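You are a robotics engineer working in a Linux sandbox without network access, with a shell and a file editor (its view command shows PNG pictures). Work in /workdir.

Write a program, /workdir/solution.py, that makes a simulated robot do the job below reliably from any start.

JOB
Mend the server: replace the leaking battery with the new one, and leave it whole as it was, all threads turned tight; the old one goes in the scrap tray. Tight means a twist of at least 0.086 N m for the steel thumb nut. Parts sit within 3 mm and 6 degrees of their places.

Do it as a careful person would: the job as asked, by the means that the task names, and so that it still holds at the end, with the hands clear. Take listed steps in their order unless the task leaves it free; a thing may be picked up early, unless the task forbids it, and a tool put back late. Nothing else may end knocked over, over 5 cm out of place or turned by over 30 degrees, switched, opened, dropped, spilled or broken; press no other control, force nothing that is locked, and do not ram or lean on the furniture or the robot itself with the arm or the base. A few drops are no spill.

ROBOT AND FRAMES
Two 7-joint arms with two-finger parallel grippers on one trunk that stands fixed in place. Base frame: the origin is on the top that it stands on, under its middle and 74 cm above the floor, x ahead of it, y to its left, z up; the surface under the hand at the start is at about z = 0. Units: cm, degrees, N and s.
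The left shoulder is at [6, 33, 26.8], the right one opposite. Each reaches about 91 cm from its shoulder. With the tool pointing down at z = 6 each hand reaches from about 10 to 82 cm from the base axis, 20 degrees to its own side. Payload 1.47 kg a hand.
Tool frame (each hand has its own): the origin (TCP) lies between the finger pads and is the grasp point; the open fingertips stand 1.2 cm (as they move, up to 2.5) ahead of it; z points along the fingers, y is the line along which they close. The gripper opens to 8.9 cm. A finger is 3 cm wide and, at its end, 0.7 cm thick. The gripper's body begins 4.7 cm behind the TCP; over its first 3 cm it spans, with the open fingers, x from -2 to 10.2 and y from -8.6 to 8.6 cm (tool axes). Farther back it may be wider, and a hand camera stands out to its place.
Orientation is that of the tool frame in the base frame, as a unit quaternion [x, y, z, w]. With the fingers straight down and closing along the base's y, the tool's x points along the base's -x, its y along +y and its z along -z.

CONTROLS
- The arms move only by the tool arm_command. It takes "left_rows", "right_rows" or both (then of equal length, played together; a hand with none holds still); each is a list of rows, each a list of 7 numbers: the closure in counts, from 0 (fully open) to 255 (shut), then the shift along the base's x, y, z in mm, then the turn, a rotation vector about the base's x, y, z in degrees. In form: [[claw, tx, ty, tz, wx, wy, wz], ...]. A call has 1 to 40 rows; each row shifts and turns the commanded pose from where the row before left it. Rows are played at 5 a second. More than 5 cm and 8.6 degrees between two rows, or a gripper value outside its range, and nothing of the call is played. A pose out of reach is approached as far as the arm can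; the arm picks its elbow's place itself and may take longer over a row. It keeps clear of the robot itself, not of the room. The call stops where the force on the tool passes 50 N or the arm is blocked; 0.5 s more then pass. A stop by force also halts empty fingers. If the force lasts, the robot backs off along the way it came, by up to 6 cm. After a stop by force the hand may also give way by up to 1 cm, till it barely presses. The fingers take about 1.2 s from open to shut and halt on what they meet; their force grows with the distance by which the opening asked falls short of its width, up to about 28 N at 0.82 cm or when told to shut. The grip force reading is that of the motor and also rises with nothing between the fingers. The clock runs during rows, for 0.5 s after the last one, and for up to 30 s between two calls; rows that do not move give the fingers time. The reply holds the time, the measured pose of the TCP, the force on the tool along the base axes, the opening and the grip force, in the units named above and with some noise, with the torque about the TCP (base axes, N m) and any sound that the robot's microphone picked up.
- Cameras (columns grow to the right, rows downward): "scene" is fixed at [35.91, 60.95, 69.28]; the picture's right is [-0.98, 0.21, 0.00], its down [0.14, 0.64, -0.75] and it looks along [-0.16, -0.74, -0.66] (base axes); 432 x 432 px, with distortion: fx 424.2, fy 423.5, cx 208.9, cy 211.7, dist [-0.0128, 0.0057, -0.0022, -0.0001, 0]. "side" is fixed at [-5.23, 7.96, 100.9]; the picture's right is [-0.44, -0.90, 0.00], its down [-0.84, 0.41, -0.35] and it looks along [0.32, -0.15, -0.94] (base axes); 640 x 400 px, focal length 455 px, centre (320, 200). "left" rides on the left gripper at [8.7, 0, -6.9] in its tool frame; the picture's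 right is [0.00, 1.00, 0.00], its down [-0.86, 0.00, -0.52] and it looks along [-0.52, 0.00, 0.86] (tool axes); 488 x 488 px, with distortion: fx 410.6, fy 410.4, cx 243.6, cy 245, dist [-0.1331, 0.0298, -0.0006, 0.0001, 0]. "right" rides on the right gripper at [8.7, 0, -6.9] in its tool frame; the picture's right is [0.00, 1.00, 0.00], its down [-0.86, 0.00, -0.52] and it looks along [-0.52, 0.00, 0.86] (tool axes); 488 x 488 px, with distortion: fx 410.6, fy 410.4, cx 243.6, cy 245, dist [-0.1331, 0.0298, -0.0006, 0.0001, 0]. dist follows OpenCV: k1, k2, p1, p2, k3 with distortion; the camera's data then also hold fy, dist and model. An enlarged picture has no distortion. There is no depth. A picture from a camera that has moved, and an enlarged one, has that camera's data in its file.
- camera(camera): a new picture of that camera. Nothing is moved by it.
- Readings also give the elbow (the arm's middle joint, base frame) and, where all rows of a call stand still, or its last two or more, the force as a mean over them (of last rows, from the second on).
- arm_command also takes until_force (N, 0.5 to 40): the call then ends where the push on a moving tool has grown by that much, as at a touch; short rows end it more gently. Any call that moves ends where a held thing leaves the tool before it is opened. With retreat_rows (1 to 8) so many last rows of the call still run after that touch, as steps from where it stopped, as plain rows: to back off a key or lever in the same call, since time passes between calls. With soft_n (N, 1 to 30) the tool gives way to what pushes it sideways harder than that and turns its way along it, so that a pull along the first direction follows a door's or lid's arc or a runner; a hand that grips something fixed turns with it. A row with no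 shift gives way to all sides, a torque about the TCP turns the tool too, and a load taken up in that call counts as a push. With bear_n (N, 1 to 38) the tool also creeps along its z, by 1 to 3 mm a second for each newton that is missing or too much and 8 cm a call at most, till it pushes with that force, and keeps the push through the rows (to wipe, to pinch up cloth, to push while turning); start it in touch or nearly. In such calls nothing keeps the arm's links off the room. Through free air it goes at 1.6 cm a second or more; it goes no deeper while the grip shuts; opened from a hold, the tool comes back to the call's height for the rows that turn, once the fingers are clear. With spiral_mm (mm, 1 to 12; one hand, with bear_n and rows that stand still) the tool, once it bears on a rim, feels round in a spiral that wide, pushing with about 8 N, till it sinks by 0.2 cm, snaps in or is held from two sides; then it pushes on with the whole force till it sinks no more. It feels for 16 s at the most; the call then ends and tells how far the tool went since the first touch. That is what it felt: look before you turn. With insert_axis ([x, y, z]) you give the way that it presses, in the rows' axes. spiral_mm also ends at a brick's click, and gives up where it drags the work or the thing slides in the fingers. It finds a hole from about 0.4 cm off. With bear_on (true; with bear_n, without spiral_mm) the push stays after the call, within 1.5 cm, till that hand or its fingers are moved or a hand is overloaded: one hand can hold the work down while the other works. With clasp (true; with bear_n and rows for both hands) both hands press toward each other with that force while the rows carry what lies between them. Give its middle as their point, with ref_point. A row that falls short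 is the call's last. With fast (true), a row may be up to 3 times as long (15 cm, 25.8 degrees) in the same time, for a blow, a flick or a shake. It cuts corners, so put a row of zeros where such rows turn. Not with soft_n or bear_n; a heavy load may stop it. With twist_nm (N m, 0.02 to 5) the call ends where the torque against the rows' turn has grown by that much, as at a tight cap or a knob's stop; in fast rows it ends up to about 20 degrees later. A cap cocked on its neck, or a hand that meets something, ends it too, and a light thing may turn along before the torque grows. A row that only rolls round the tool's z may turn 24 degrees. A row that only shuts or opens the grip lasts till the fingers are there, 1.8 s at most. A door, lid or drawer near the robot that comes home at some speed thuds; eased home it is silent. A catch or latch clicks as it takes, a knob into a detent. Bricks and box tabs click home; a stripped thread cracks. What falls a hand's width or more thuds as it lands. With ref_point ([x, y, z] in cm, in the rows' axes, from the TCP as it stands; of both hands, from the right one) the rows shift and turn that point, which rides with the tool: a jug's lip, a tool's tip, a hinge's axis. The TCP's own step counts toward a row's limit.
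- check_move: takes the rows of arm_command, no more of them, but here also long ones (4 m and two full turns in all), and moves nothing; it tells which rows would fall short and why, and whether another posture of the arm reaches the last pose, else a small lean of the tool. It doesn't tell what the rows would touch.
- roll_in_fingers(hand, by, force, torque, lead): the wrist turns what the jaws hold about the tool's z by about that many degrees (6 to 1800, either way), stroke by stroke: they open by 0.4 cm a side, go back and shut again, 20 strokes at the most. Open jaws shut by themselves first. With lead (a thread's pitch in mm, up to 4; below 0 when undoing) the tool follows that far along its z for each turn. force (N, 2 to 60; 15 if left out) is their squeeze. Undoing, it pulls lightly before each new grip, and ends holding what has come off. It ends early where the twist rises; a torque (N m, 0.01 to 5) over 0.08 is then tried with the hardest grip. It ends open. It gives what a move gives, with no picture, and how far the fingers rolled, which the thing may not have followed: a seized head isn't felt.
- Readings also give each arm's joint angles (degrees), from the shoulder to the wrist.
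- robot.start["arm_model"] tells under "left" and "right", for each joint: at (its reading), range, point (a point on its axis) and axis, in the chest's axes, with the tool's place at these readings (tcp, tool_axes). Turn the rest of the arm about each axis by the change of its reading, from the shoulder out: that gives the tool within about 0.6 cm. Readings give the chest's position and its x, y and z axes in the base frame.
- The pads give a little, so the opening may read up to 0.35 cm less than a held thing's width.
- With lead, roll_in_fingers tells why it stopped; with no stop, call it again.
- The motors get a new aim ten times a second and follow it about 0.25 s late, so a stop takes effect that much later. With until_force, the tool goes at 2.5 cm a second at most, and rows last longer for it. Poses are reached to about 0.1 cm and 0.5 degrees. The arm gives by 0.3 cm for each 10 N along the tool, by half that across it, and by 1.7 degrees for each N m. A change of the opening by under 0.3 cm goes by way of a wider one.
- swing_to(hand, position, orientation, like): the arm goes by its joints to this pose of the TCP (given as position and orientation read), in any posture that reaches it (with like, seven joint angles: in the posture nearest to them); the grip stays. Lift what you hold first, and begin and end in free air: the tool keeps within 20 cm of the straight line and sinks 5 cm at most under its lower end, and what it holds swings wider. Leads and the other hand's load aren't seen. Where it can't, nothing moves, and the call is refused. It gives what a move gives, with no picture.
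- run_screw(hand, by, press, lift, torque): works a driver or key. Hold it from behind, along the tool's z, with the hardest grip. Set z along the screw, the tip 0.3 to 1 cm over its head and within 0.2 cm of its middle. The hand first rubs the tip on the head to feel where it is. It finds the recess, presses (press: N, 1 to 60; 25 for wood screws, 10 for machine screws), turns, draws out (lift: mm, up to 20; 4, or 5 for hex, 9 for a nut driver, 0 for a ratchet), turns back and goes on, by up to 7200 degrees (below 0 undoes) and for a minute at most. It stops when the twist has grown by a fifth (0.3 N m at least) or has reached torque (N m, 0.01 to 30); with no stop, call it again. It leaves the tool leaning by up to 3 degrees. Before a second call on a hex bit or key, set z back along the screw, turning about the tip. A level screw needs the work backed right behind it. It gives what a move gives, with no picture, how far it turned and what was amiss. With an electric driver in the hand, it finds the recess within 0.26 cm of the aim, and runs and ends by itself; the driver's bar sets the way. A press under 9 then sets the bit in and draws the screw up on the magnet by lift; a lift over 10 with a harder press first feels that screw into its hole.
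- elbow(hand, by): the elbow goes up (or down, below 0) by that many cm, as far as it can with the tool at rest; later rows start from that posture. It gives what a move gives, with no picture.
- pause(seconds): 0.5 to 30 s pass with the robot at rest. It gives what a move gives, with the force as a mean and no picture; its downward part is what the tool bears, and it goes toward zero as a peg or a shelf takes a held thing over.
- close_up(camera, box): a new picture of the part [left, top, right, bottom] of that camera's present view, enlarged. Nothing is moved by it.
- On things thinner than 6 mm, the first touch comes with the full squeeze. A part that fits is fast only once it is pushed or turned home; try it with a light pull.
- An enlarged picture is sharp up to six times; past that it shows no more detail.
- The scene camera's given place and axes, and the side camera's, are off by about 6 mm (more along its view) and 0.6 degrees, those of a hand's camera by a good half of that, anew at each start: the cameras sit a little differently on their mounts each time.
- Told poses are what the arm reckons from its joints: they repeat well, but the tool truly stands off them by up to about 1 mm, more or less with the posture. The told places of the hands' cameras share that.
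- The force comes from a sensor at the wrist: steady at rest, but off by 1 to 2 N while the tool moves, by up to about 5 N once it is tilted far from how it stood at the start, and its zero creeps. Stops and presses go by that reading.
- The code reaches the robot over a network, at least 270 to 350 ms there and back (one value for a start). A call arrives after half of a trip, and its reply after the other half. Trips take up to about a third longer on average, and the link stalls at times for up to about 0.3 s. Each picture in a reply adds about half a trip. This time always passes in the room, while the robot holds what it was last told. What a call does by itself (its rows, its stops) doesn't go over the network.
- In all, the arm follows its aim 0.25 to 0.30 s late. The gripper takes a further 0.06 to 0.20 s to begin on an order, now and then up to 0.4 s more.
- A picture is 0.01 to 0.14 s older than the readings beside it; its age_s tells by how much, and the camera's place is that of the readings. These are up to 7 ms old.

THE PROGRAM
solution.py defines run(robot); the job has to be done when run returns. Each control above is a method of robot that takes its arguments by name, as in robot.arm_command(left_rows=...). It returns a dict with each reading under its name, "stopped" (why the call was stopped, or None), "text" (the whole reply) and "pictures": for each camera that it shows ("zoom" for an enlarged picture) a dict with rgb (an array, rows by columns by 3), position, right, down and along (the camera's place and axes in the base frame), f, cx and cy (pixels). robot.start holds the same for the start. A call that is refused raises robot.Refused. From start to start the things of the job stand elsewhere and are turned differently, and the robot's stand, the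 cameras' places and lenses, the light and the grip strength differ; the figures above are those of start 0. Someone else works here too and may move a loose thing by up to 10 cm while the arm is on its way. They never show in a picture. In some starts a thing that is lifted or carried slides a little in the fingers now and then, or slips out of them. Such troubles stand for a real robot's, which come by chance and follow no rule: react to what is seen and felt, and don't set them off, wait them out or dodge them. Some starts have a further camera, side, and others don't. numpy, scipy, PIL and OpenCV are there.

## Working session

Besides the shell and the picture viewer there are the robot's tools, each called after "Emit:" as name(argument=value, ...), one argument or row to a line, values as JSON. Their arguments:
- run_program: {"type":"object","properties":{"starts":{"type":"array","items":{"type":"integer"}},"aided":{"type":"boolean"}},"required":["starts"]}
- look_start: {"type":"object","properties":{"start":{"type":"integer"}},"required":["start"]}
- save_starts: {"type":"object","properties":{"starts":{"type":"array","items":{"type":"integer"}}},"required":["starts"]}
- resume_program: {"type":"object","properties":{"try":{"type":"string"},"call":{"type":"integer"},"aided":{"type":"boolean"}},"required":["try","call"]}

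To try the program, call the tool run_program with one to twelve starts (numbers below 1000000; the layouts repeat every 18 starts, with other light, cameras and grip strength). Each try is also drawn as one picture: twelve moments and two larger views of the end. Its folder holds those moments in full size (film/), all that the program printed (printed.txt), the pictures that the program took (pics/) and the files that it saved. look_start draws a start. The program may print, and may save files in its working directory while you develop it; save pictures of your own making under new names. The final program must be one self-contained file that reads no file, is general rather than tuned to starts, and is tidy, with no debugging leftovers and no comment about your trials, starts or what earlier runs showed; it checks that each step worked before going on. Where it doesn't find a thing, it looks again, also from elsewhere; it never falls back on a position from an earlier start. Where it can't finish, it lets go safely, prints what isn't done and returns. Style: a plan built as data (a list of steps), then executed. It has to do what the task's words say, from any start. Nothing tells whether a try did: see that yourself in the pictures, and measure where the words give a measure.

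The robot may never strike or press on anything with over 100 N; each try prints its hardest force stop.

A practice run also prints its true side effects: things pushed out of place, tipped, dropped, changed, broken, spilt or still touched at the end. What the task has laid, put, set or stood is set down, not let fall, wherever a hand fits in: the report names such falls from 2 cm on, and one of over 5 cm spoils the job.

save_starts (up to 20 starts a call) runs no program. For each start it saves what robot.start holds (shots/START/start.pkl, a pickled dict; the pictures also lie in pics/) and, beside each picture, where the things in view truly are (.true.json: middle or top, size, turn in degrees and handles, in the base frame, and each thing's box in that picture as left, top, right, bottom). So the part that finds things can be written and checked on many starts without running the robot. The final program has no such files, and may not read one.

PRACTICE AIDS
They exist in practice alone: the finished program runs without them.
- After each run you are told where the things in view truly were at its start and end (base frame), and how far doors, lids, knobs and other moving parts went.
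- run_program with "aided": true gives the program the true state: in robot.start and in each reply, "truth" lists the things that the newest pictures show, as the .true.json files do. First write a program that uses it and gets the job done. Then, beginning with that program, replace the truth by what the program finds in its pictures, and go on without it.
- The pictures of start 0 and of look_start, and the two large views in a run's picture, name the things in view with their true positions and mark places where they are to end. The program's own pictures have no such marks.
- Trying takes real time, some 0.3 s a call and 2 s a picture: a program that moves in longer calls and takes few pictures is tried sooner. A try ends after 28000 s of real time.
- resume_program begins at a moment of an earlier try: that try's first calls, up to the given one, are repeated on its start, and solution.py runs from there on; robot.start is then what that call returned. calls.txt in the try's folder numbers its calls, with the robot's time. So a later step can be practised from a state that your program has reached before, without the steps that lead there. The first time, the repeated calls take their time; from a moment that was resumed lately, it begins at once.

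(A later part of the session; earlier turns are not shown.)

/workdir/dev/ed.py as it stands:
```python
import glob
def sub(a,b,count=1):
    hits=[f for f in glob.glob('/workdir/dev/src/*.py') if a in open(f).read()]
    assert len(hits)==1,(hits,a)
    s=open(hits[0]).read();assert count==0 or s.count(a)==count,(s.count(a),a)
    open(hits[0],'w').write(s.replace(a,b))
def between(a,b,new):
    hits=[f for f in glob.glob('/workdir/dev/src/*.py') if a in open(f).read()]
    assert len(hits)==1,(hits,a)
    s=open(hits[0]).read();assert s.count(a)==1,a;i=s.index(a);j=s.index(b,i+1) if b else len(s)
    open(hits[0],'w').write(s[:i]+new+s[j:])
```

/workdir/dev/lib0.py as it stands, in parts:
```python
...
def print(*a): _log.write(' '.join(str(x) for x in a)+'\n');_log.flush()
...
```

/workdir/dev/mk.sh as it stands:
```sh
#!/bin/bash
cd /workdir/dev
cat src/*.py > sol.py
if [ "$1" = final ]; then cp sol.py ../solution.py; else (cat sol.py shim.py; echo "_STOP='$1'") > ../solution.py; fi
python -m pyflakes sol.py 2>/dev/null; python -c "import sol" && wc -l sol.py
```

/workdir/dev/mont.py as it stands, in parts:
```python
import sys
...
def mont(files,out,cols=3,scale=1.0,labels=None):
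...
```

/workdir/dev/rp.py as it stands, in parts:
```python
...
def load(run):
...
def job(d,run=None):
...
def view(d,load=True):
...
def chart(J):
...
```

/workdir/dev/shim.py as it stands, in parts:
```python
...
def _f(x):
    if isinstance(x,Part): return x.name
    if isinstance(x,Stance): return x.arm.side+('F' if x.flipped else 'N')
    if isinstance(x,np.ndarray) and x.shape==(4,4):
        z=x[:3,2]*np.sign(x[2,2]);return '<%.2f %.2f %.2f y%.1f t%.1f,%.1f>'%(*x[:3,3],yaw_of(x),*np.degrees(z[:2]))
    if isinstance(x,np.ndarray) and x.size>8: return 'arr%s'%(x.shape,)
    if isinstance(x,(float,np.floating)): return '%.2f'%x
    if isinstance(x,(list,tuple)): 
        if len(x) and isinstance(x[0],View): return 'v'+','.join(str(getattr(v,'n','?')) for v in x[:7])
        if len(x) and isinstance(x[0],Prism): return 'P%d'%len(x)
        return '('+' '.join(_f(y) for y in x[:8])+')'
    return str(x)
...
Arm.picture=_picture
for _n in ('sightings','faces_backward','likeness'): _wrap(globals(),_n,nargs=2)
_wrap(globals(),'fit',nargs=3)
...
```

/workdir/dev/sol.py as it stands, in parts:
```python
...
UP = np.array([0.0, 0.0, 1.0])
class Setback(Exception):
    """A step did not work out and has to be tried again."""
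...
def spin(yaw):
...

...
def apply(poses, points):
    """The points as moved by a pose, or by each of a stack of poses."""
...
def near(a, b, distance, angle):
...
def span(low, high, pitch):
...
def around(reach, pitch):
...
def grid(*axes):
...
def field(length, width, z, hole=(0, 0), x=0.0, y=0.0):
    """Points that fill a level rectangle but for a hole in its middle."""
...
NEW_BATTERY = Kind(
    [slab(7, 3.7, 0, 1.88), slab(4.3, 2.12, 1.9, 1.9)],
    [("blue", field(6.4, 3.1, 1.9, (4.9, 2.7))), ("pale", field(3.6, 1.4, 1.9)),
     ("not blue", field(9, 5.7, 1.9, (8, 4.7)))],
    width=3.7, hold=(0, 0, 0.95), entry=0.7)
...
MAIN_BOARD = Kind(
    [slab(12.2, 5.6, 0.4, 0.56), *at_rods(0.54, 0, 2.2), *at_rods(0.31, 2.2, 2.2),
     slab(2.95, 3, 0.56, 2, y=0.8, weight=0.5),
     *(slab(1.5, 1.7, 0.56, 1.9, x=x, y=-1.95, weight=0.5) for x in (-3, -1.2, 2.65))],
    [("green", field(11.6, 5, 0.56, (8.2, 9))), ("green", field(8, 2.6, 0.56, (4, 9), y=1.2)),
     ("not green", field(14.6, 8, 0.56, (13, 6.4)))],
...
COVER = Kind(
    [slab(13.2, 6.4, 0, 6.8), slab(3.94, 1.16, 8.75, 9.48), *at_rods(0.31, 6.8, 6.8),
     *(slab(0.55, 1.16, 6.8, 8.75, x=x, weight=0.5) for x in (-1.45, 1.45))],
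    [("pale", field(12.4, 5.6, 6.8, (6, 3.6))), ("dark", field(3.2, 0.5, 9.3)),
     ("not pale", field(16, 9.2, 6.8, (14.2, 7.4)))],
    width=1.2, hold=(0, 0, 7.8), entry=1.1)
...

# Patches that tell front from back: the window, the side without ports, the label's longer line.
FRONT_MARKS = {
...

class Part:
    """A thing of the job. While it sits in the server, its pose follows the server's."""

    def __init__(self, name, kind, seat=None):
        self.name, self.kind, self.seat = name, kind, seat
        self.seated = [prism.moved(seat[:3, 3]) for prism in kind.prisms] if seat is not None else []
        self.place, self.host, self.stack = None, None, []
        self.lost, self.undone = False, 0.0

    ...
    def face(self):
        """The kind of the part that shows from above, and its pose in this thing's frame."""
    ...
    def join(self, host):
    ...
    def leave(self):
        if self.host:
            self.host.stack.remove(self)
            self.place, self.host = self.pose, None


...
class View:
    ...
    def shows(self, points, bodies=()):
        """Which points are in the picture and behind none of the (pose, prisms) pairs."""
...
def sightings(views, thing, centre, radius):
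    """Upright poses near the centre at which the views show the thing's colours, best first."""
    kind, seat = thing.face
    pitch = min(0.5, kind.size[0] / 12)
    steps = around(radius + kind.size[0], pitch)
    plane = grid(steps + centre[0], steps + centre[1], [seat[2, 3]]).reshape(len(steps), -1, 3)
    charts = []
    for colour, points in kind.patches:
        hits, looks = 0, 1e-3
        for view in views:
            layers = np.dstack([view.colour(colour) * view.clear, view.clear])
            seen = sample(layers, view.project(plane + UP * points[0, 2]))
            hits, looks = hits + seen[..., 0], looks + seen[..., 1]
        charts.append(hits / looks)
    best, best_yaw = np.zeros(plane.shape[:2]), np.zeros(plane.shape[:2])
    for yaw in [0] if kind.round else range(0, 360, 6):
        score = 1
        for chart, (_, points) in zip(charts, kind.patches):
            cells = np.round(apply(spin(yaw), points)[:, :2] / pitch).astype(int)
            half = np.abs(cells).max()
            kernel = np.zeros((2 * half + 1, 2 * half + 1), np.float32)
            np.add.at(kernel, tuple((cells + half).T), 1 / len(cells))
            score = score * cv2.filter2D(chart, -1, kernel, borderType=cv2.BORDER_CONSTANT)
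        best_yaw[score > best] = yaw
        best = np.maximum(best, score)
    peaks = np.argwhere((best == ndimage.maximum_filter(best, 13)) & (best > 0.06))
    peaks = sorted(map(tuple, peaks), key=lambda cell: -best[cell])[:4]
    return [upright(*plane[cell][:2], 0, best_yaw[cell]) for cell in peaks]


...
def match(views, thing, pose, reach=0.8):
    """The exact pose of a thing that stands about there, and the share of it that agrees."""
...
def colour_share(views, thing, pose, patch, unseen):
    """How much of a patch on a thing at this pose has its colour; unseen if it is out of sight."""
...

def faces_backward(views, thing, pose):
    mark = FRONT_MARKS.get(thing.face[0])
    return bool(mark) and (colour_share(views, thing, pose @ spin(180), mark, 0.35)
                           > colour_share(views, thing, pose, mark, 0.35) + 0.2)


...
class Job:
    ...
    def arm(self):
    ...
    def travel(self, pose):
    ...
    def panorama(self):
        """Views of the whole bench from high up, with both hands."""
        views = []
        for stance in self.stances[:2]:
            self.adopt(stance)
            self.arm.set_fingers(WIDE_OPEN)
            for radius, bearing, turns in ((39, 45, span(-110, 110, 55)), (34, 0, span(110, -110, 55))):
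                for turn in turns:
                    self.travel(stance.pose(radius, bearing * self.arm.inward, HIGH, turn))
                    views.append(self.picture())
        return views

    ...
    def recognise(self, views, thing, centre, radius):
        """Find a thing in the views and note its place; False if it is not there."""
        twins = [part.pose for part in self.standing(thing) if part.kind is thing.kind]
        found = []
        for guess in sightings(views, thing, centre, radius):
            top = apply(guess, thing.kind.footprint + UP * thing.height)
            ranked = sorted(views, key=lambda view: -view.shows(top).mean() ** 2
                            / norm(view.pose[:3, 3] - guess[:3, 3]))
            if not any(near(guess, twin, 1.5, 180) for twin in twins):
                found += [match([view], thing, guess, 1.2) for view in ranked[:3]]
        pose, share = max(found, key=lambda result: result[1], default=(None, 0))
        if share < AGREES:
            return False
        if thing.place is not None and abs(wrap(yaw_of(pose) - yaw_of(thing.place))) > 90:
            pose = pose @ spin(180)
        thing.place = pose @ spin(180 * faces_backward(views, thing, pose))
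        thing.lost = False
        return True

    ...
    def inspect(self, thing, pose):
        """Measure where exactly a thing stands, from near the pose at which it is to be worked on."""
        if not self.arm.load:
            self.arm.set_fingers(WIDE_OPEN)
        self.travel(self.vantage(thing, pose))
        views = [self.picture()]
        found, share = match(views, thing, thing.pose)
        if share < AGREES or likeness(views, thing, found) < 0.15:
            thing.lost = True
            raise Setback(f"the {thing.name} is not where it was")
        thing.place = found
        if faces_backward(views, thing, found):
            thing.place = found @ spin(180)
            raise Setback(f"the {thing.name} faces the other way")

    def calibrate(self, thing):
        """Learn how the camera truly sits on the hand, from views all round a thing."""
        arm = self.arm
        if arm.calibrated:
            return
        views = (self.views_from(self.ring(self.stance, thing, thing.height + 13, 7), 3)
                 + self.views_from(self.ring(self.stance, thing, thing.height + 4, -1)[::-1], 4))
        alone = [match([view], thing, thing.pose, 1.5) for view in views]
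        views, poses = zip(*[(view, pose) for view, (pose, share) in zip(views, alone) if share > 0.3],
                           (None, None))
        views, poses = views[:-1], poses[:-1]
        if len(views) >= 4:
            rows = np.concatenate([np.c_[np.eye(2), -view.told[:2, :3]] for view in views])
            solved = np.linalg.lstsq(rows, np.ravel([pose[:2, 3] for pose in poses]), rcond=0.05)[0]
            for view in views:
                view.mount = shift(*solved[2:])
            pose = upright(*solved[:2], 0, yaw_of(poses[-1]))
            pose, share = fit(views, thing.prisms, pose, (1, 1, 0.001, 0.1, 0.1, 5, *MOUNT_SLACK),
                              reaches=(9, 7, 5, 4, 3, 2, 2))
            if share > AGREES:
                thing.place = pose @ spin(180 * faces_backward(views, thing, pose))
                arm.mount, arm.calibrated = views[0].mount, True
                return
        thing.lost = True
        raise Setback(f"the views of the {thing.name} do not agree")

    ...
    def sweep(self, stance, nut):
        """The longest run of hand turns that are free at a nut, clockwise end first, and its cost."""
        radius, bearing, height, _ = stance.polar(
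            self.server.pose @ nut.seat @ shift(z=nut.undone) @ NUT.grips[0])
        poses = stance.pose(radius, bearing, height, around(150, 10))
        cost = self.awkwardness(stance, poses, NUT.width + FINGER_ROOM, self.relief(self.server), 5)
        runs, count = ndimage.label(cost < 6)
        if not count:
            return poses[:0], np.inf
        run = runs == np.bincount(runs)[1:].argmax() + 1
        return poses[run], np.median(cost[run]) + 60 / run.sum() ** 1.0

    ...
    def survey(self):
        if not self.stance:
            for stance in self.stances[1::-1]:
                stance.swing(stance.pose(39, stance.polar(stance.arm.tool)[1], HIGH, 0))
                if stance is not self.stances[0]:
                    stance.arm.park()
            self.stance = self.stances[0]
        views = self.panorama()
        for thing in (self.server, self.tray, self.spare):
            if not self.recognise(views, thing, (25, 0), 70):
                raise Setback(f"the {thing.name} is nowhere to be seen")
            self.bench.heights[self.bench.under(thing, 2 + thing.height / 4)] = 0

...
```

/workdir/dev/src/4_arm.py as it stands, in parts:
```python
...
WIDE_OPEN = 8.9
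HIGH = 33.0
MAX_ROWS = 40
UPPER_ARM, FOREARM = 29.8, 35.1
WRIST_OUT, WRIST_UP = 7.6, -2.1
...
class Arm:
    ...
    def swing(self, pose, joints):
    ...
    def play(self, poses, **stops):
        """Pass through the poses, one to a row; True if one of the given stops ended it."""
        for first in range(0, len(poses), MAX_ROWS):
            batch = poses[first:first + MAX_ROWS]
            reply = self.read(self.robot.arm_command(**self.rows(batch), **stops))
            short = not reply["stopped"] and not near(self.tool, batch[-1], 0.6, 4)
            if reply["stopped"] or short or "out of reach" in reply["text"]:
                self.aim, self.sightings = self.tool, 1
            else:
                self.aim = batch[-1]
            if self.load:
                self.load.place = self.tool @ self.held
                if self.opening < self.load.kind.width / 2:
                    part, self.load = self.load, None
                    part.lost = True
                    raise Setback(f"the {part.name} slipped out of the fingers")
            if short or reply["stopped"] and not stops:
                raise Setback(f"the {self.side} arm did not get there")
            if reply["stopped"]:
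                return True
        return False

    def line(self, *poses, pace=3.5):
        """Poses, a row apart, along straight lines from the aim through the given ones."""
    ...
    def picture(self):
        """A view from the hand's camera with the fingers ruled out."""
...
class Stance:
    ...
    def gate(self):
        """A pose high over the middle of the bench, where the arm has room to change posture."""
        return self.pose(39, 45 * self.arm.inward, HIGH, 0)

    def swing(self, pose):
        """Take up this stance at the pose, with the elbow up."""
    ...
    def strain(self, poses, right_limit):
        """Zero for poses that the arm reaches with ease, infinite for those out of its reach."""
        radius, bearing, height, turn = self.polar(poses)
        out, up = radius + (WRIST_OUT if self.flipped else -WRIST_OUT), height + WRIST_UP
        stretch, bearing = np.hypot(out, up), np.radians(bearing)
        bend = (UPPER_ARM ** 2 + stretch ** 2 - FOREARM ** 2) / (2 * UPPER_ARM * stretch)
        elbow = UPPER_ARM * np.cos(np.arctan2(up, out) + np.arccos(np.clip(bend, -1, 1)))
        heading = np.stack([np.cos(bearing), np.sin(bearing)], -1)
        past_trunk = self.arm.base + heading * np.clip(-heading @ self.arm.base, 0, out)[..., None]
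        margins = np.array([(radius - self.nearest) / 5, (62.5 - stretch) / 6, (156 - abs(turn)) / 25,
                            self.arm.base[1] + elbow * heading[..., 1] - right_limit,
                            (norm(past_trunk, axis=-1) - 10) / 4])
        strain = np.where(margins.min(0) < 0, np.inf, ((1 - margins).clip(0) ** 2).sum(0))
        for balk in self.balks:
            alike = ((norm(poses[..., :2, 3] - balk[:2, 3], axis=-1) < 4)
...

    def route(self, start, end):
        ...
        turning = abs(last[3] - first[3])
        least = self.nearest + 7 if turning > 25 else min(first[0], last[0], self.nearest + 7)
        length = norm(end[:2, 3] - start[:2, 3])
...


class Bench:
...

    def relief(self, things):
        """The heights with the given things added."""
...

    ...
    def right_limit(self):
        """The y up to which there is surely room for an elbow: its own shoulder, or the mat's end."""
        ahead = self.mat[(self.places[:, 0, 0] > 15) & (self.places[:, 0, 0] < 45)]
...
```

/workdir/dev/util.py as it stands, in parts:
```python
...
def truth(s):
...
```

View /workdir/view/a.png

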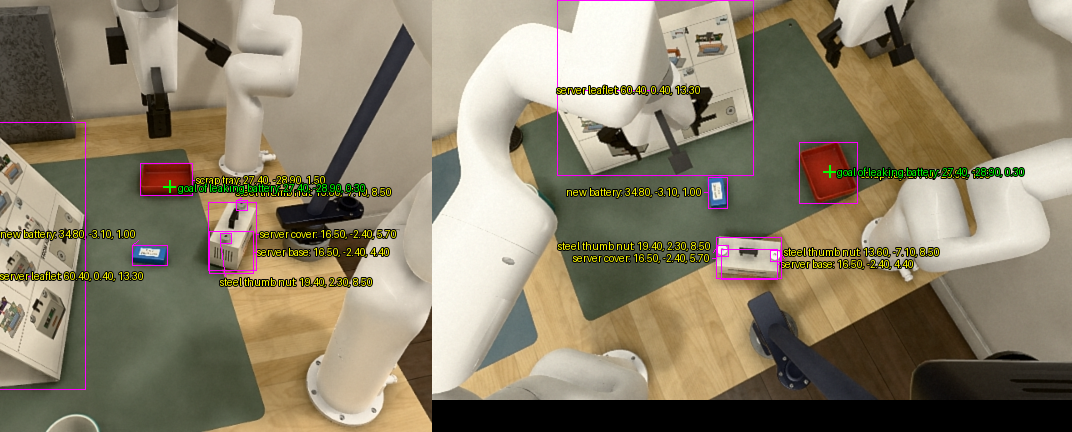

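```bash
cd /workdir/runs; for s in 1 ; do grep -v truth 015_start$s/log.txt | cut -c1-230 | sed 's/w 8.88 F \[[^]]*\] Tz [-0-9.]*//' | head -32; done; grep -v truth 015_start0/log.txt | cut -c1-230 | sed 's/w 8.88 F \[[^]]*\] Tz [-0-9.]*//' | sed -n 10,40p
```

```text
== STEP find the server, the new battery and the scrap tray call 0
  #1 t4 swing l 0  <39.27 53.41 33.04 y31.5 t0.1,0.0> w 8.87 F [-0.1, -0.3, -0.2] Tz 0.0 q [-34, -17, 2, 118, 1, 80, 0] el [3, 31, 56]  
  #2 t6 swing l 0  <49.82 21.22 95.84 y163.8 t55.1,-14.8> w 8.87 F [-0.6, -0.7, 0.1] Tz 0.12 q [10, -5, 4, 50, 1, 40, 0] el [9, 32, 56]  
  #3 t10 swing r 0  <32.72 -4.58 33.01 y46.6 t-0.3,0.0> w 8.87 F [0.2, -0.3, 0.2] Tz -0.01 q [43, -17, 4, 118, 1, 79, -1] el [3, -35, 56]  
 > adopt rightN
  #5 t14 arm_c r 18  <33.48 -5.43 33.02 y-65.1 t-0.2,-0.3> w 8.87 F [0.2, -0.5, 0.0] Tz 0.0 q [28, -18, 14, 118, 5, 79, 106] el [2, -34, 56]  
  #8 t18 arm_c r 11  <33.46 -5.42 32.97 y-9.8 t0.1,-0.2> w 8.87 F [0.3, -0.5, 0.3] Tz -0.01 q [35, -18, 9, 118, 3, 79, 52] el [2, -35, 56]  
  #11 t22 arm_c r 11  <33.52 -5.49 32.98 y45.2 t0.1,-0.1> w 8.87 F [0.5, -0.2, -0.1] Tz -0.01 q [44, -17, 1, 118, 0, 80, -1] el [3, -36, 56]  
  #14 t26 arm_c r 11  <33.52 -5.45 32.96 y100.3 t0.2,0.0> w 8.87 F [0.1, -0.4, 0.5] Tz 0.0 q [50, -17, -4, 118, -1, 80, -54] el [4, -36, 56]  
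  #17 t30 arm_c r 11  <33.50 -5.45 32.97 y155.0 t0.0,0.2> w 8.87 F [0.0, -0.5, 0.0] Tz 0.01 q [56, -18, -10, 118, -3, 80, -107] el [5, -37, 56]  
  #20 t32 arm_c r 14  <35.33 -11.07 32.95 y147.4 t0.3,0.2> w 8.87 F [-0.2, 0.0, 0.0] Tz 0.01 q [55, -22, -14, 122, -6, 81, -105] el [3, -39, 56] STOP in row 6 (right hand): the arm was blocked (forearm on something outside); the c
!! SETBACK the right arm did not get there
 > recover
  #21 t34 arm_c r 1  <35.31 -11.07 32.92 y147.4 t0.3,0.2> w 8.87 F [0.3, -0.5, -0.1] Tz 0.01 q [55, -22, -14, 122, -6, 81, -105] el [3, -39, 56]  ['the right forearm leant on something, up to 7 N', 'stops so far: 1']
  #22 t34 arm_c r 1  <35.33 -11.10 33.04 y147.4 t0.3,0.2> w 8.87 F [0.1, -0.6, 0.3] Tz 0.0 q [55, -22, -14, 121, -6, 81, -105] el [3, -39, 56]  ['stops so far: 1']
 > adopt rightN
  #24 t42 arm_c r 31  <33.61 -5.43 32.99 y-65.3 t0.4,-0.4> w 8.87 F [0.4, -0.6, 0.6] Tz 0.01 q [25, -18, 17, 118, 6, 80, 105] el [1, -34, 56]  ['the right forearm leant on something, up to 23 N', 'stops so far: 1']
  #27 t46 arm_c r 11  <33.60 -5.42 33.00 y-10.1 t0.5,0.1> w 8.87 F [0.3, -0.1, 0.2] Tz 0.0 q [32, -17, 11, 117, 4, 80, 52] el [2, -34, 56]  ['stops so far: 1']
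  #30 t50 arm_c r 11  <33.59 -5.42 33.01 y44.9 t0.2,0.4> w 8.87 F [0.5, -0.2, 0.1] Tz 0.02 q [38, -17, 6, 117, 2, 80, -1] el [3, -35, 56]  ['stops so far: 1']
  #33 t53 arm_c r 11  <33.59 -5.42 32.99 y99.9 t-0.3,0.4> w 8.87 F [0.3, -0.2, 0.0] Tz 0.0 q [44, -17, 1, 118, 0, 80, -55] el [3, -36, 56]  ['stops so far: 1']
  #36 t57 arm_c r 11  <33.61 -5.42 33.00 y154.9 t-0.5,-0.0> w 8.87 F [0.5, -0.6, -0.1] Tz 0.0 q [53, -18, -7, 118, -2, 79, -108] el [4, -37, 56]  ['stops so far: 1']
  #39 t60 arm_c r 14  <35.46 -12.19 32.93 y145.1 t-0.2,0.1> w 8.87 F [0.1, 0.2, -0.1] Tz 0.0 q [48, -24, -10, 123, -4, 80, -106] el [2, -39, 56] STOP in row 6 (right hand): the arm was blocked (forearm on something outside); the c
!! SETBACK the right arm did not get there
 > recover
  #40 t61 arm_c r 1  <35.47 -12.21 32.93 y145.1 t-0.2,0.1> w 8.87 F [0.0, 0.0, -0.1] Tz 0.0 q [48, -24, -10, 123, -4, 80, -106] el [2, -39, 56]  ['the right forearm leant on something, up to 12 N', 'stops so far: 2']
  #41 t62 arm_c r 1  <35.55 -12.16 33.14 y145.1 t-0.3,-0.0> w 8.87 F [-0.1, 0.2, 0.1] Tz 0.01 q [48, -24, -10, 123, -4, 80, -106] el [2, -39, 56]  ['the right forearm leant on something, up to 7 N', 'stops so far: 2']
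 > adopt rightN
  #43 t69 arm_c r 31  <33.66 -5.45 33.05 y-64.8 t0.4,-0.2> w 8.87 F [0.5, -0.2, 0.5] Tz 0.01 q [16, -19, 24, 118, 8, 80, 102] el [1, -32, 56]  ['stops so far: 2']
  #46 t73 arm_c r 11  <33.64 -5.42 33.06 y-10.2 t0.5,0.2> w 8.87 F [0.3, -0.2, 0.0] Tz -0.02 q [24, -18, 18, 117, 6, 80, 50] el [2, -33, 56]  ['stops so far: 2']
  #49 t77 arm_c r 11  <33.64 -5.43 33.09 y45.1 t0.1,0.4> w 8.87 F [-0.3, -0.2, 0.0] Tz 0.0 q [31, -17, 12, 117, 3, 80, -3] el [2, -34, 56]  ['stops so far: 2']
  #52 t81 arm_c r 11  <33.65 -5.46 33.09 y100.0 t-0.3,0.2> w 8.87 F [0.3, 0.0, 0.1] Tz 0.0 q [41, -17, 4, 118, 1, 80, -56] el [3, -35, 56]  ['stops so far: 2']
  #55 t85 arm_c r 11  <33.63 -5.43 33.06 y155.2 t-0.2,-0.1> w 8.87 F [-0.1, -0.2, 0.1] Tz 0.0 q [47, -18, -2, 118, -1, 79, -110] el [4, -36, 56]  ['stops so far: 2']
  #17 t30 arm_c r 11  <33.61 -5.44 33.07 y155.0 t-0.2,-0.1>  q [37, -18, 7, 118, 2, 79, -112] el [3, -35, 56]  
  #20 t35 arm_c r 14  <39.99 -32.97 33.09 y110.4 t-0.5,0.2>  q [16, -28, -12, 126, -6, 81, -104] el [-3, -37, 55]  
  #23 t39 arm_c r 11  <40.02 -32.98 33.12 y55.3 t-0.1,0.5>  q [6, -27, -4, 126, -2, 81, -53] el [-3, -34, 55]  
  #26 t43 arm_c r 11  <40.00 -32.98 33.16 y0.3 t0.3,0.2>  q [-5, -27, 4, 125, 2, 82, -2] el [-3, -32, 55]  
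  #29 t47 arm_c r 11  <39.99 -33.01 33.13 y-54.8 t0.4,-0.3>  q [-17, -28, 13, 125, 6, 82, 48] el [-2, -29, 55]  
  #32 t51 arm_c r 11  <40.01 -32.98 33.15 y-109.7 t0.0,-0.4>  q [-28, -29, 21, 125, 11, 83, 99] el [-2, -27, 55]  
 > adopt leftN
  #35 t57 arm_c r 24  <33.54 -5.43 33.14 y45.2 t0.2,0.4>  q [16, -19, 25, 117, 8, 81, -7] el [1, -32, 56]  
  #36 t60 swing r 0  <49.78 -21.30 95.93 y-165.6 t55.2,14.7>  q [13, -4, 2, 49, 0, 41, 0] el [9, -32, 56]  
  #37 t62 swing l 0  <33.48 5.46 32.95 y-45.2 t-0.1,0.0>  q [44, -18, 1, 118, 0, 79, 0] el [3, 36, 56]  
  #39 t67 arm_c l 18  <33.76 5.41 32.97 y-154.5 t-0.1,0.1>  q [56, -17, -9, 118, -3, 79, -107] el [5, 37, 56]  
  #42 t71 arm_c l 11  <33.72 5.39 32.98 y-99.7 t-0.0,-0.2>  q [48, -17, -2, 118, -1, 80, -54] el [4, 36, 56]  
  #45 t75 arm_c l 11  <33.71 5.43 32.96 y-44.8 t0.1,-0.3>  q [43, -17, 2, 118, 0, 80, 0] el [3, 35, 56]  
  #48 t79 arm_c l 11  <33.75 5.40 32.99 y10.4 t0.1,-0.1>  q [35, -17, 9, 118, 3, 80, 53] el [2, 34, 56]  
  #51 t83 arm_c l 11  <33.67 5.38 32.98 y65.3 t0.1,0.1>  q [27, -18, 15, 118, 5, 80, 106] el [2, 34, 56]  
  #54 t88 arm_c l 14  <40.12 33.03 32.98 y110.4 t-0.2,0.3>  q [8, -27, -7, 126, -3, 81, 113] el [-3, 35, 55]  
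  #57 t92 arm_c l 11  <40.10 33.02 32.96 y55.4 t0.1,0.2>  q [20, -28, -15, 126, -7, 82, 62] el [-2, 37, 55]  
  #60 t96 arm_c l 11  <40.13 32.99 32.99 y0.3 t0.2,0.0>  q [32, -30, -24, 125, -12, 83, 12] el [-2, 40, 55]  
  #63 t100 arm_c l 11  <40.13 33.01 32.98 y-54.7 t0.2,-0.2>  q [44, -33, -32, 125, -17, 84, -37] el [-1, 44, 54]  
  #66 t104 arm_c l 11  <40.09 33.01 33.01 y-109.8 t-0.1,-0.1>  q [57, -39, -40, 124, -24, 88, -85] el [0, 48, 52]  
 = sightings v6,9,12,15,18,21,24 server -> (<17.00 -2.50 0.00 y54.0 t0.0,0.0> <57.00 60.00 0.00 y0.0 t0.0,0.0> <-2.50 40.50 0.00 y42.0 t0.0,0.0> <80.50 -17.50 0.00 y66.0 t0.0,0.0>) (1.3s)
 = fit v6 P45 <16.22 -2.91 0.00 y57.4 t0.0,0.0> -> (<16.27 -2.73 -0.03 y58.2 t-0.0,-0.0> 0.79) 
 = fit v9 P45 <16.76 -2.83 0.00 y57.5 t0.0,0.0> -> (<16.58 -2.92 -0.02 y58.3 t0.0,-0.0> 0.71) 
 = fit v49 P45 <16.76 -2.83 0.00 y57.6 t0.0,0.0> -> (<16.73 -2.67 0.01 y58.2 t-0.0,0.0> 0.65) 
 = fit v67 P45 <56.03 60.48 0.00 y-8.4 t0.0,0.0> -> (<55.98 60.47 0.00 y-7.8 t-0.0,0.0> 0.20) 
 = fit v64 P45 <56.54 61.38 0.00 y-8.0 t0.0,0.0> -> (<55.85 61.60 0.00 y-7.2 t-0.0,-0.0> 0.12) 
 = fit v6 P45 <55.54 58.54 0.00 y-6.4 t0.0,0.0> -> (<55.54 58.54 0.00 y-6.4 t0.0,0.0> 0.00) 
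 = fit v61 P45 <-2.38 42.86 0.00 y32.3 t0.0,0.0> -> (<-2.94 42.84 -0.00 y31.3 t-0.0,-0.0> 0.21) 
 = fit v46 P45 <-2.86 41.81 0.00 y52.6 t0.0,0.0> -> (<-2.48 41.47 -0.00 y51.5 t-0.0,-0.0> 0.13) 
 = fit v6 P45 <-2.60 38.62 0.00 y47.8 t0.0,0.0> -> (<-2.26 38.74 -0.00 y46.7 t-0.0,-0.0> 0.22) 
 = fit v18 P45 <81.28 -17.20 0.00 y55.7 t0.0,0.0> -> (<81.11 -17.10 0.00 y58.8 t0.0,-0.0> 0.25) 
```

```bash
cd /workdir/dev; python - <<'E'
from util import *
for s in range(18):
    T=truth(s)
    print(s,' | '.join(f"{n.split()[-1][:5]} {T[n]['centre'][0]:.0f},{T[n]['centre'][1]:.0f} y{T[n].get('yaw',0):.0f}" for n in ('server cover','new battery','scrap tray','server leaflet','coffee mug') if n in T), [n for n in T if n not in ('server cover','new battery','scrap tray','server leaflet','coffee mug','server base','steel thumb nut')][:6])
E
```

```text
0 cover 16,-2 y-122 | batte 35,-3 y162 | tray 27,-29 y-9 | leafl 60,0 y-95 []
1 cover 30,20 y-127 | batte 18,11 y-60 | tray 16,-12 y36 | leafl 55,25 y-89 | mug 47,57 y168 ['main board', 'pen pot']
2 cover 17,11 y-142 | batte 30,10 y-100 | tray 21,-26 y31 | leafl 56,-5 y-83 | mug 47,47 y168 ['main board']
3 cover 31,16 y-110 | batte 29,1 y-53 | tray 25,-25 y21 | leafl 62,-0 y-91 | mug 47,47 y168 ['main board', 'leaking battery']
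4 cover 26,-26 y-73 | batte 9,-19 y9 | tray 17,-49 y-6 | leafl 52,-26 y-106 | mug 42,22 y168 ['box file']
5 cover 11,13 y-120 | batte 16,-9 y-55 | tray 30,15 y135 | leafl 61,3 y-89 | mug 47,52 y168 ['pen pot']
6 cover 31,14 y-50 | batte 12,6 y-144 | tray 22,-24 y-26 | leafl 52,3 y-84 []
7 cover 27,17 y-143 | batte 25,-3 y-42 | tray 17,-16 y10 | leafl 52,13 y-76 | mug 47,52 y168 ['main board', 'pen pot']
8 cover 17,-7 y-168 | batte 31,-13 y166 | tray 29,-24 y-15 | leafl 53,-16 y-76 | mug 47,27 y168 ['main board', 'leaking battery', 'box file']
9 cover 32,23 y-78 | batte 22,10 y83 | tray 16,-16 y-37 | leafl 53,16 y-96 | mug 47,57 y168 ['main board']
10 cover 34,-20 y-11 | batte 28,-10 y117 | tray 25,-36 y-21 | leafl 56,-17 y-94 ['box file']
11 cover 22,-36 y-95 | batte 10,-51 y177 | tray 29,-57 y9 | mug 47,7 y168 ['main board', 'leaking battery']
12 cover 12,-13 y-58 | batte 30,-23 y76 | tray 23,-38 y-14 | leafl 53,-17 y-107 | mug 47,27 y168 ['box file']
13 cover 36,13 y-145 | batte 27,0 y128 | tray 26,-23 y11 | leafl 57,-5 y-93 | mug 47,47 y168 ['main board']
14 cover 25,16 y-86 | batte 34,-1 y92 | tray 24,-25 y-27 | leafl 51,2 y-92 | mug 47,47 y168 ['main board']
15 cover 23,-22 y-78 | batte 21,-37 y-17 | tray 15,-52 y-28 | leafl 48,-19 y-102 | mug 47,17 y168 ['main board', 'box file', 'pen pot']
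16 cover 17,0 y-106 | batte 26,-10 y-95 | tray 24,-24 y-20 | leafl 56,-12 y-99 | mug 47,42 y168 []
17 cover 25,24 y-63 | batte 30,3 y116 | tray 18,-15 y-36 | leafl 61,19 y-93 | mug 47,57 y168 []
```

```bash
cd /workdir/runs; grep -H '^limit' 015_start*/log.txt | tr '\n' ' '; cd ../dev; python - <<'E'
from rp import *
S=[1,9,17,5,2,15,11,4]
ims=[]
for s in S:
    run=f'015_start{s}';D=load(run);J=job(list(D.values())[-1],run);ims.append(chart(J))
mont(ims,'../view/a.png',4,1,S)
E
```

```text
015_start0/log.txt:limit -44.0 015_start1/log.txt:limit -36.5 015_start11/log.txt:limit -74.0 015_start12/log.txt:limit -54.0 015_start15/log.txt:limit -64.0 015_start17/log.txt:limit -36.5 015_start2/log.txt:limit -36.5 015_start3/log.txt:limit -36.5 015_start4/log.txt:limit -59.0 015_start5/log.txt:limit -36.5 015_start8/log.txt:limit -54.0 015_start9/log.txt:limit -36.5 
```

View /workdir/view/a.png

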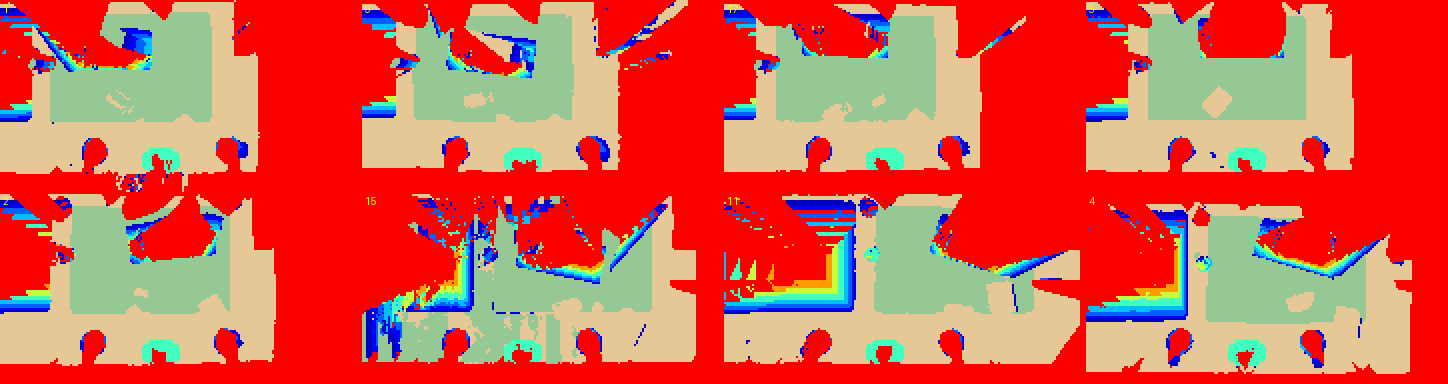

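```bash
cd /workdir/dev; python - <<'E'
from ed import *
sub("return self.pose(39, 45 * self.arm.inward, HIGH, 0)","return self.pose(37 if self.flipped else EASY_REACH, 45 * self.arm.inward, HIGH, 0)")
sub("HIGH = 33.0\n","HIGH = 33.0\nEASY_REACH = 41.0\n")
between("        out, up = radius + (WRIST_OUT","        strain = np.where(margins",'''        out = radius + (WRIST_OUT if self.flipped else -WRIST_OUT)
        up = WRIST_UP + np.array([height, np.full_like(height, HIGH)])
        stretch, bearing = np.hypot(out, up), np.radians(bearing)
        bend = (UPPER_ARM ** 2 + stretch ** 2 - FOREARM ** 2) / (2 * UPPER_ARM * stretch)
        elbow = UPPER_ARM * np.cos(np.arctan2(up, out) + np.arccos(np.clip(bend, -1, 1)))
        elbow_y = self.arm.base[1] + (elbow * np.sin(bearing) - 0.3 * abs(elbow)).min(0)
        heading = np.stack([np.cos(bearing), np.sin(bearing)], -1)
        past_trunk = self.arm.base + heading * np.clip(-heading @ self.arm.base, 0, out)[..., None]
        margins = np.array([(radius - self.nearest) / 5, (62.5 - stretch[0]) / 6,
                            (156 - abs(turn)) / 25, (elbow_y - right_limit) / 2,
                            (norm(past_trunk, axis=-1) - 10) / 4])
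''')
sub("least = self.nearest + 7 if turning > 25 else min(first[0], last[0], self.nearest + 7)","least = max(min(first[0], last[0], EASY_REACH), self.nearest + 7 if turning > 25 else 0)")
between('        """The y up to which there is surely','',"""        \"\"\"The y up to which an elbow is surely clear of the wall at the bench's right end.\"\"\"
        ahead, ys = abs(self.places[:, 0, 0] - 30) < 15, self.places[0, :, 1]
        bench_end = ys[(self.heights[ahead] == 0).mean(0) > 0.6].min(initial=0)
        mat_end = ys[self.mat[ahead].mean(0) > 0.3].min(initial=0)
        return min(max(bench_end + 13, mat_end - 12), -36.5)


""")
sub('''            for radius, bearing, turns in ((39, 45, span(-110, 110, 55)), (34, 0, span(110, -110, 55))):
                for turn in turns:
                    self.travel(stance.pose(radius, bearing * self.arm.inward, HIGH, turn))
                    views.append(self.picture())
''','''            for radius, bearing, way in ((EASY_REACH, 45, -1), (36, 5, 1)):
                bearing, way = bearing * self.arm.inward, way * self.arm.inward
                for pose in stance.pose(radius, bearing, HIGH, way * around(110, 55)):
                    if np.isfinite(stance.strain(pose, self.bench.right_limit)):
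                        self.travel(pose)
                        views.append(self.picture())
''')
sub("stance.swing(stance.pose(39, stance.polar","stance.swing(stance.pose(EASY_REACH, stance.polar")
# sightings / recognise
sub("key=lambda cell: -best[cell])[:4]","key=lambda cell: -best[cell])")
between("        found = []\n        for guess in sightings","        pose, share = max(found",'''        guesses = [guess for guess in sightings(views, thing, centre, radius)
                   if self.bench.is_open(guess) and not any(near(guess, twin, 1.5, 180) for twin in twins)]
        found = []
        for guess in guesses[:4]:
            top = apply(guess, thing.kind.footprint + UP * thing.height)
            ranked = sorted(views, key=lambda view: -view.shows(top).mean() ** 2
                            / norm(view.pose[:3, 3] - guess[:3, 3]))
            found += [match([view], thing, guess, 1.2) for view in ranked[:3]]
''')
sub('''        thing.place = pose @ spin(180 * faces_backward(views, thing, pose))
        thing.lost = False
''','''        thing.place, thing.lost = pose, False
''')
sub('''    def relief(self, things):''','''    def is_open(self, pose):
        """Whether there is bare bench round a place."""
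        return (self.heights[norm(self.places - pose[:2, 3], axis=2) < 12] == 0).sum() > 130

    def relief(self, things):''')
sub('''        thing.place = found
        if faces_backward(views, thing, found):
            thing.place = found @ spin(180)
            raise Setback(f"the {thing.name} faces the other way")
''','''        thing.place = found
        settle_facing(views, thing)
''')
sub('''                thing.place = pose @ spin(180 * faces_backward(views, thing, pose))
''','''                thing.place = pose
                settle_facing(views, thing)
''')
between("def faces_backward","",'''def settle_facing(views, thing):
    """Tell front from back in close views of a thing, unless that is known already."""
    if not thing.facing_known:
        thing.place = max(thing.place, thing.place @ spin(180), key=lambda pose: sum(
            colour_share(views, thing, pose, mark, 0.35) for mark in FRONT_MARKS.get(thing.face[0], ())))
        thing.facing_known = True


''')
between("# Patches that tell front","class Part",'''# Patches that tell front from back: window and stripe, the side without ports, the longer line.
FRONT_MARKS = {
    COVER: [("dark", grid(span(-3.8, 3.8, 0.4), [-3.2], span(3.6, 4.6, 0.3))),
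            ("orange", grid(span(-2, 2, 0.2), [-3.2], (1.6, 1.7, 1.8)))],
    MAIN_BOARD: [("green", field(6.2, 1.0, 1.9, (5, 9), y=1.6))],
    NEW_BATTERY: [("dim", grid([*span(-1.7, -1.1, 0.06), *span(1.1, 1.7, 0.06)],
                               span(-0.65, -0.25, 0.1), [1.9]))],
}


''')
sub("self.lost, self.undone = False, 0.0","self.lost, self.facing_known, self.undone = False, False, 0.0")
sub("self.place, self.host = self.pose, None","self.place, self.host, self.facing_known = self.pose, None, True")
sub("                    part.lost = True\n","                    part.lost, part.facing_known = True, False\n")
sub('''        views, poses = zip(*[(view, pose) for view, (pose, share) in zip(views, alone) if share > 0.3],
                           (None, None))
        views, poses = views[:-1], poses[:-1]
''','''        views = [view for view, (_, share) in zip(views, alone) if share > 0.3]
        poses = [pose for pose, share in alone if share > 0.3]
''')
sub("60 / run.sum() ** 1.0","60 / run.sum()")
E
sed -i "s/('sightings','faces_backward','likeness')/('sightings','colour_share')/; s/_wrap(globals(),_n,nargs=2)/_wrap(globals(),_n,nargs=3)/; s/for y in x\[:8\]/for y in x[:4]/" shim.py; ./mk.sh ""
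```

```text
1417 sol.py
```

Emit:
run_program(
  starts=[14,9],
  aided=true,
)

```text
start 14: the program ran to its end; ended at 654 s after 340 calls; force stops 0; side effects: none; picture: runs/016_start14/film.png
truly, at the start (base frame, cm): server base middle [24.8, 15.7, 4.4], turned -86.0 degrees; new battery middle [34.3, -1.2, 1.0], turned 92.0 degrees; main board middle [24.8, 15.7, 4.9], turned -86.0 degrees; server cover middle [24.8, 15.7, 5.7], turned -86.0 degrees; steel thumb nut middle [24.5, 21.2, 8.5], turned -86.0 degrees; steel thumb nut middle [25.2, 10.2, 8.5], turned -86.0 degrees; scrap tray top [24.1, -24.8, 0.3], turned -27.0 degrees; server leaflet middle [51.0, 1.6, 13.3], turned -92.0 degrees; coffee mug middle [47.1, 47.0, 4.8], turned 168.0 degrees
truly, at the end (base frame, cm): server base middle [24.8, 15.5, 4.4], turned -86.0 degrees; new battery middle [34.3, -1.2, 1.0], turned 92.0 degrees; battery clamp middle [24.8, 15.5, 2.4], turned -86.0 degrees; main board middle [21.9, -10.6, 1.1], turned 180.0 degrees; drive board middle [20.1, -0.6, 0.8], turned 0.0 degrees; server cover middle [30.0, 37.6, 4.7], turned 30.0 degrees; steel thumb nut middle [13.9, 15.6, 0.7], turned 19.0 degrees; steel thumb nut middle [36.0, 23.6, 0.7], turned -96.0 degrees; leaking battery middle [24.8, 15.5, 2.0], turned -86.0 degrees; server leaflet middle [51.0, 1.6, 13.3], turned -92.0 degrees
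Stopped: the server is not where it was. Not done: lay the battery clamp aside; put the leaking battery in the scrap tray; put in the new battery; put back the battery clamp; put back the main board; put back the drive board; put back the cover; start the left nut on its rod; tighten the left nut; start the right nut on its rod; tighten the right nut; take the hands clear.
setbacks: ['#88 no hand has room to turn the left nut', '#234 the server is not where it was', '#251 the server is not where it was', '#268 the server is not where it was', '#285 the server is not where it was', '#302 the server is not where it was', '#319 the server is not where it was', '#336 the server is not where it was'] cpu 17 wall 716

start 9: the program ran to its end; ended at 179 s after 114 calls; force stops 0; side effects: none; picture: runs/016_start9/film.png
truly, at the start (base frame, cm): server base middle [31.7, 22.6, 4.4], turned -78.0 degrees; new battery middle [21.7, 9.7, 1.0], turned 83.0 degrees; main board middle [31.7, 22.6, 4.9], turned -78.0 degrees; server cover middle [31.7, 22.6, 5.7], turned -78.0 degrees; steel thumb nut middle [30.6, 28.0, 8.5], turned -78.0 degrees; steel thumb nut middle [32.8, 17.2, 8.5], turned -78.0 degrees; scrap tray top [16.0, -15.5, 0.3], turned -37.0 degrees; server leaflet middle [52.6, 15.7, 13.3], turned -96.0 degrees; coffee mug middle [47.0, 57.0, 4.8], turned 168.0 degrees; scrap tray middle [16.0, -15.5, 1.5], turned -37.0 degrees
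truly, at the end (base frame, cm): server base middle [31.7, 22.6, 4.4], turned -78.0 degrees; new battery middle [21.7, 9.7, 1.0], turned 83.0 degrees; main board middle [31.7, 22.6, 4.9], turned -78.0 degrees; server cover middle [31.7, 22.6, 5.7], turned -78.0 degrees; steel thumb nut middle [30.6, 28.0, 8.5], turned -78.0 degrees; steel thumb nut middle [32.8, 17.2, 8.5], turned -78.0 degrees; scrap tray top [16.0, -15.5, 0.3], turned -37.0 degrees; server leaflet middle [52.6, 15.7, 13.3], turned -96.0 degrees; scrap tray middle [16.0, -15.5, 1.5], turned -37.0 degrees
Stopped: the right arm did not get there. Not done: find the server, the new battery and the scrap tray; unscrew the left nut; lay the left nut aside; unscrew the right nut; lay the right nut aside; lay the cover aside; lay the drive board aside; lay the main board aside; lay the battery clamp aside; put the leaking battery in the scrap tray; put in the new battery; put back the battery clamp; put back the main board; put back the drive board; put back the cover; start the left nut on its rod; tighten the left nut; start the right nut on its rod; tighten the right nut; take the hands clear.
setbacks: ['#26 the right arm did not get there', '#30 the right arm did not get there', '#55 the right arm did not get there', '#59 the right arm did not get there', '#84 the right arm did not get there', '#106 the right arm did not get there', '#110 the right arm did not get there'] cpu 2 wall 130
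```

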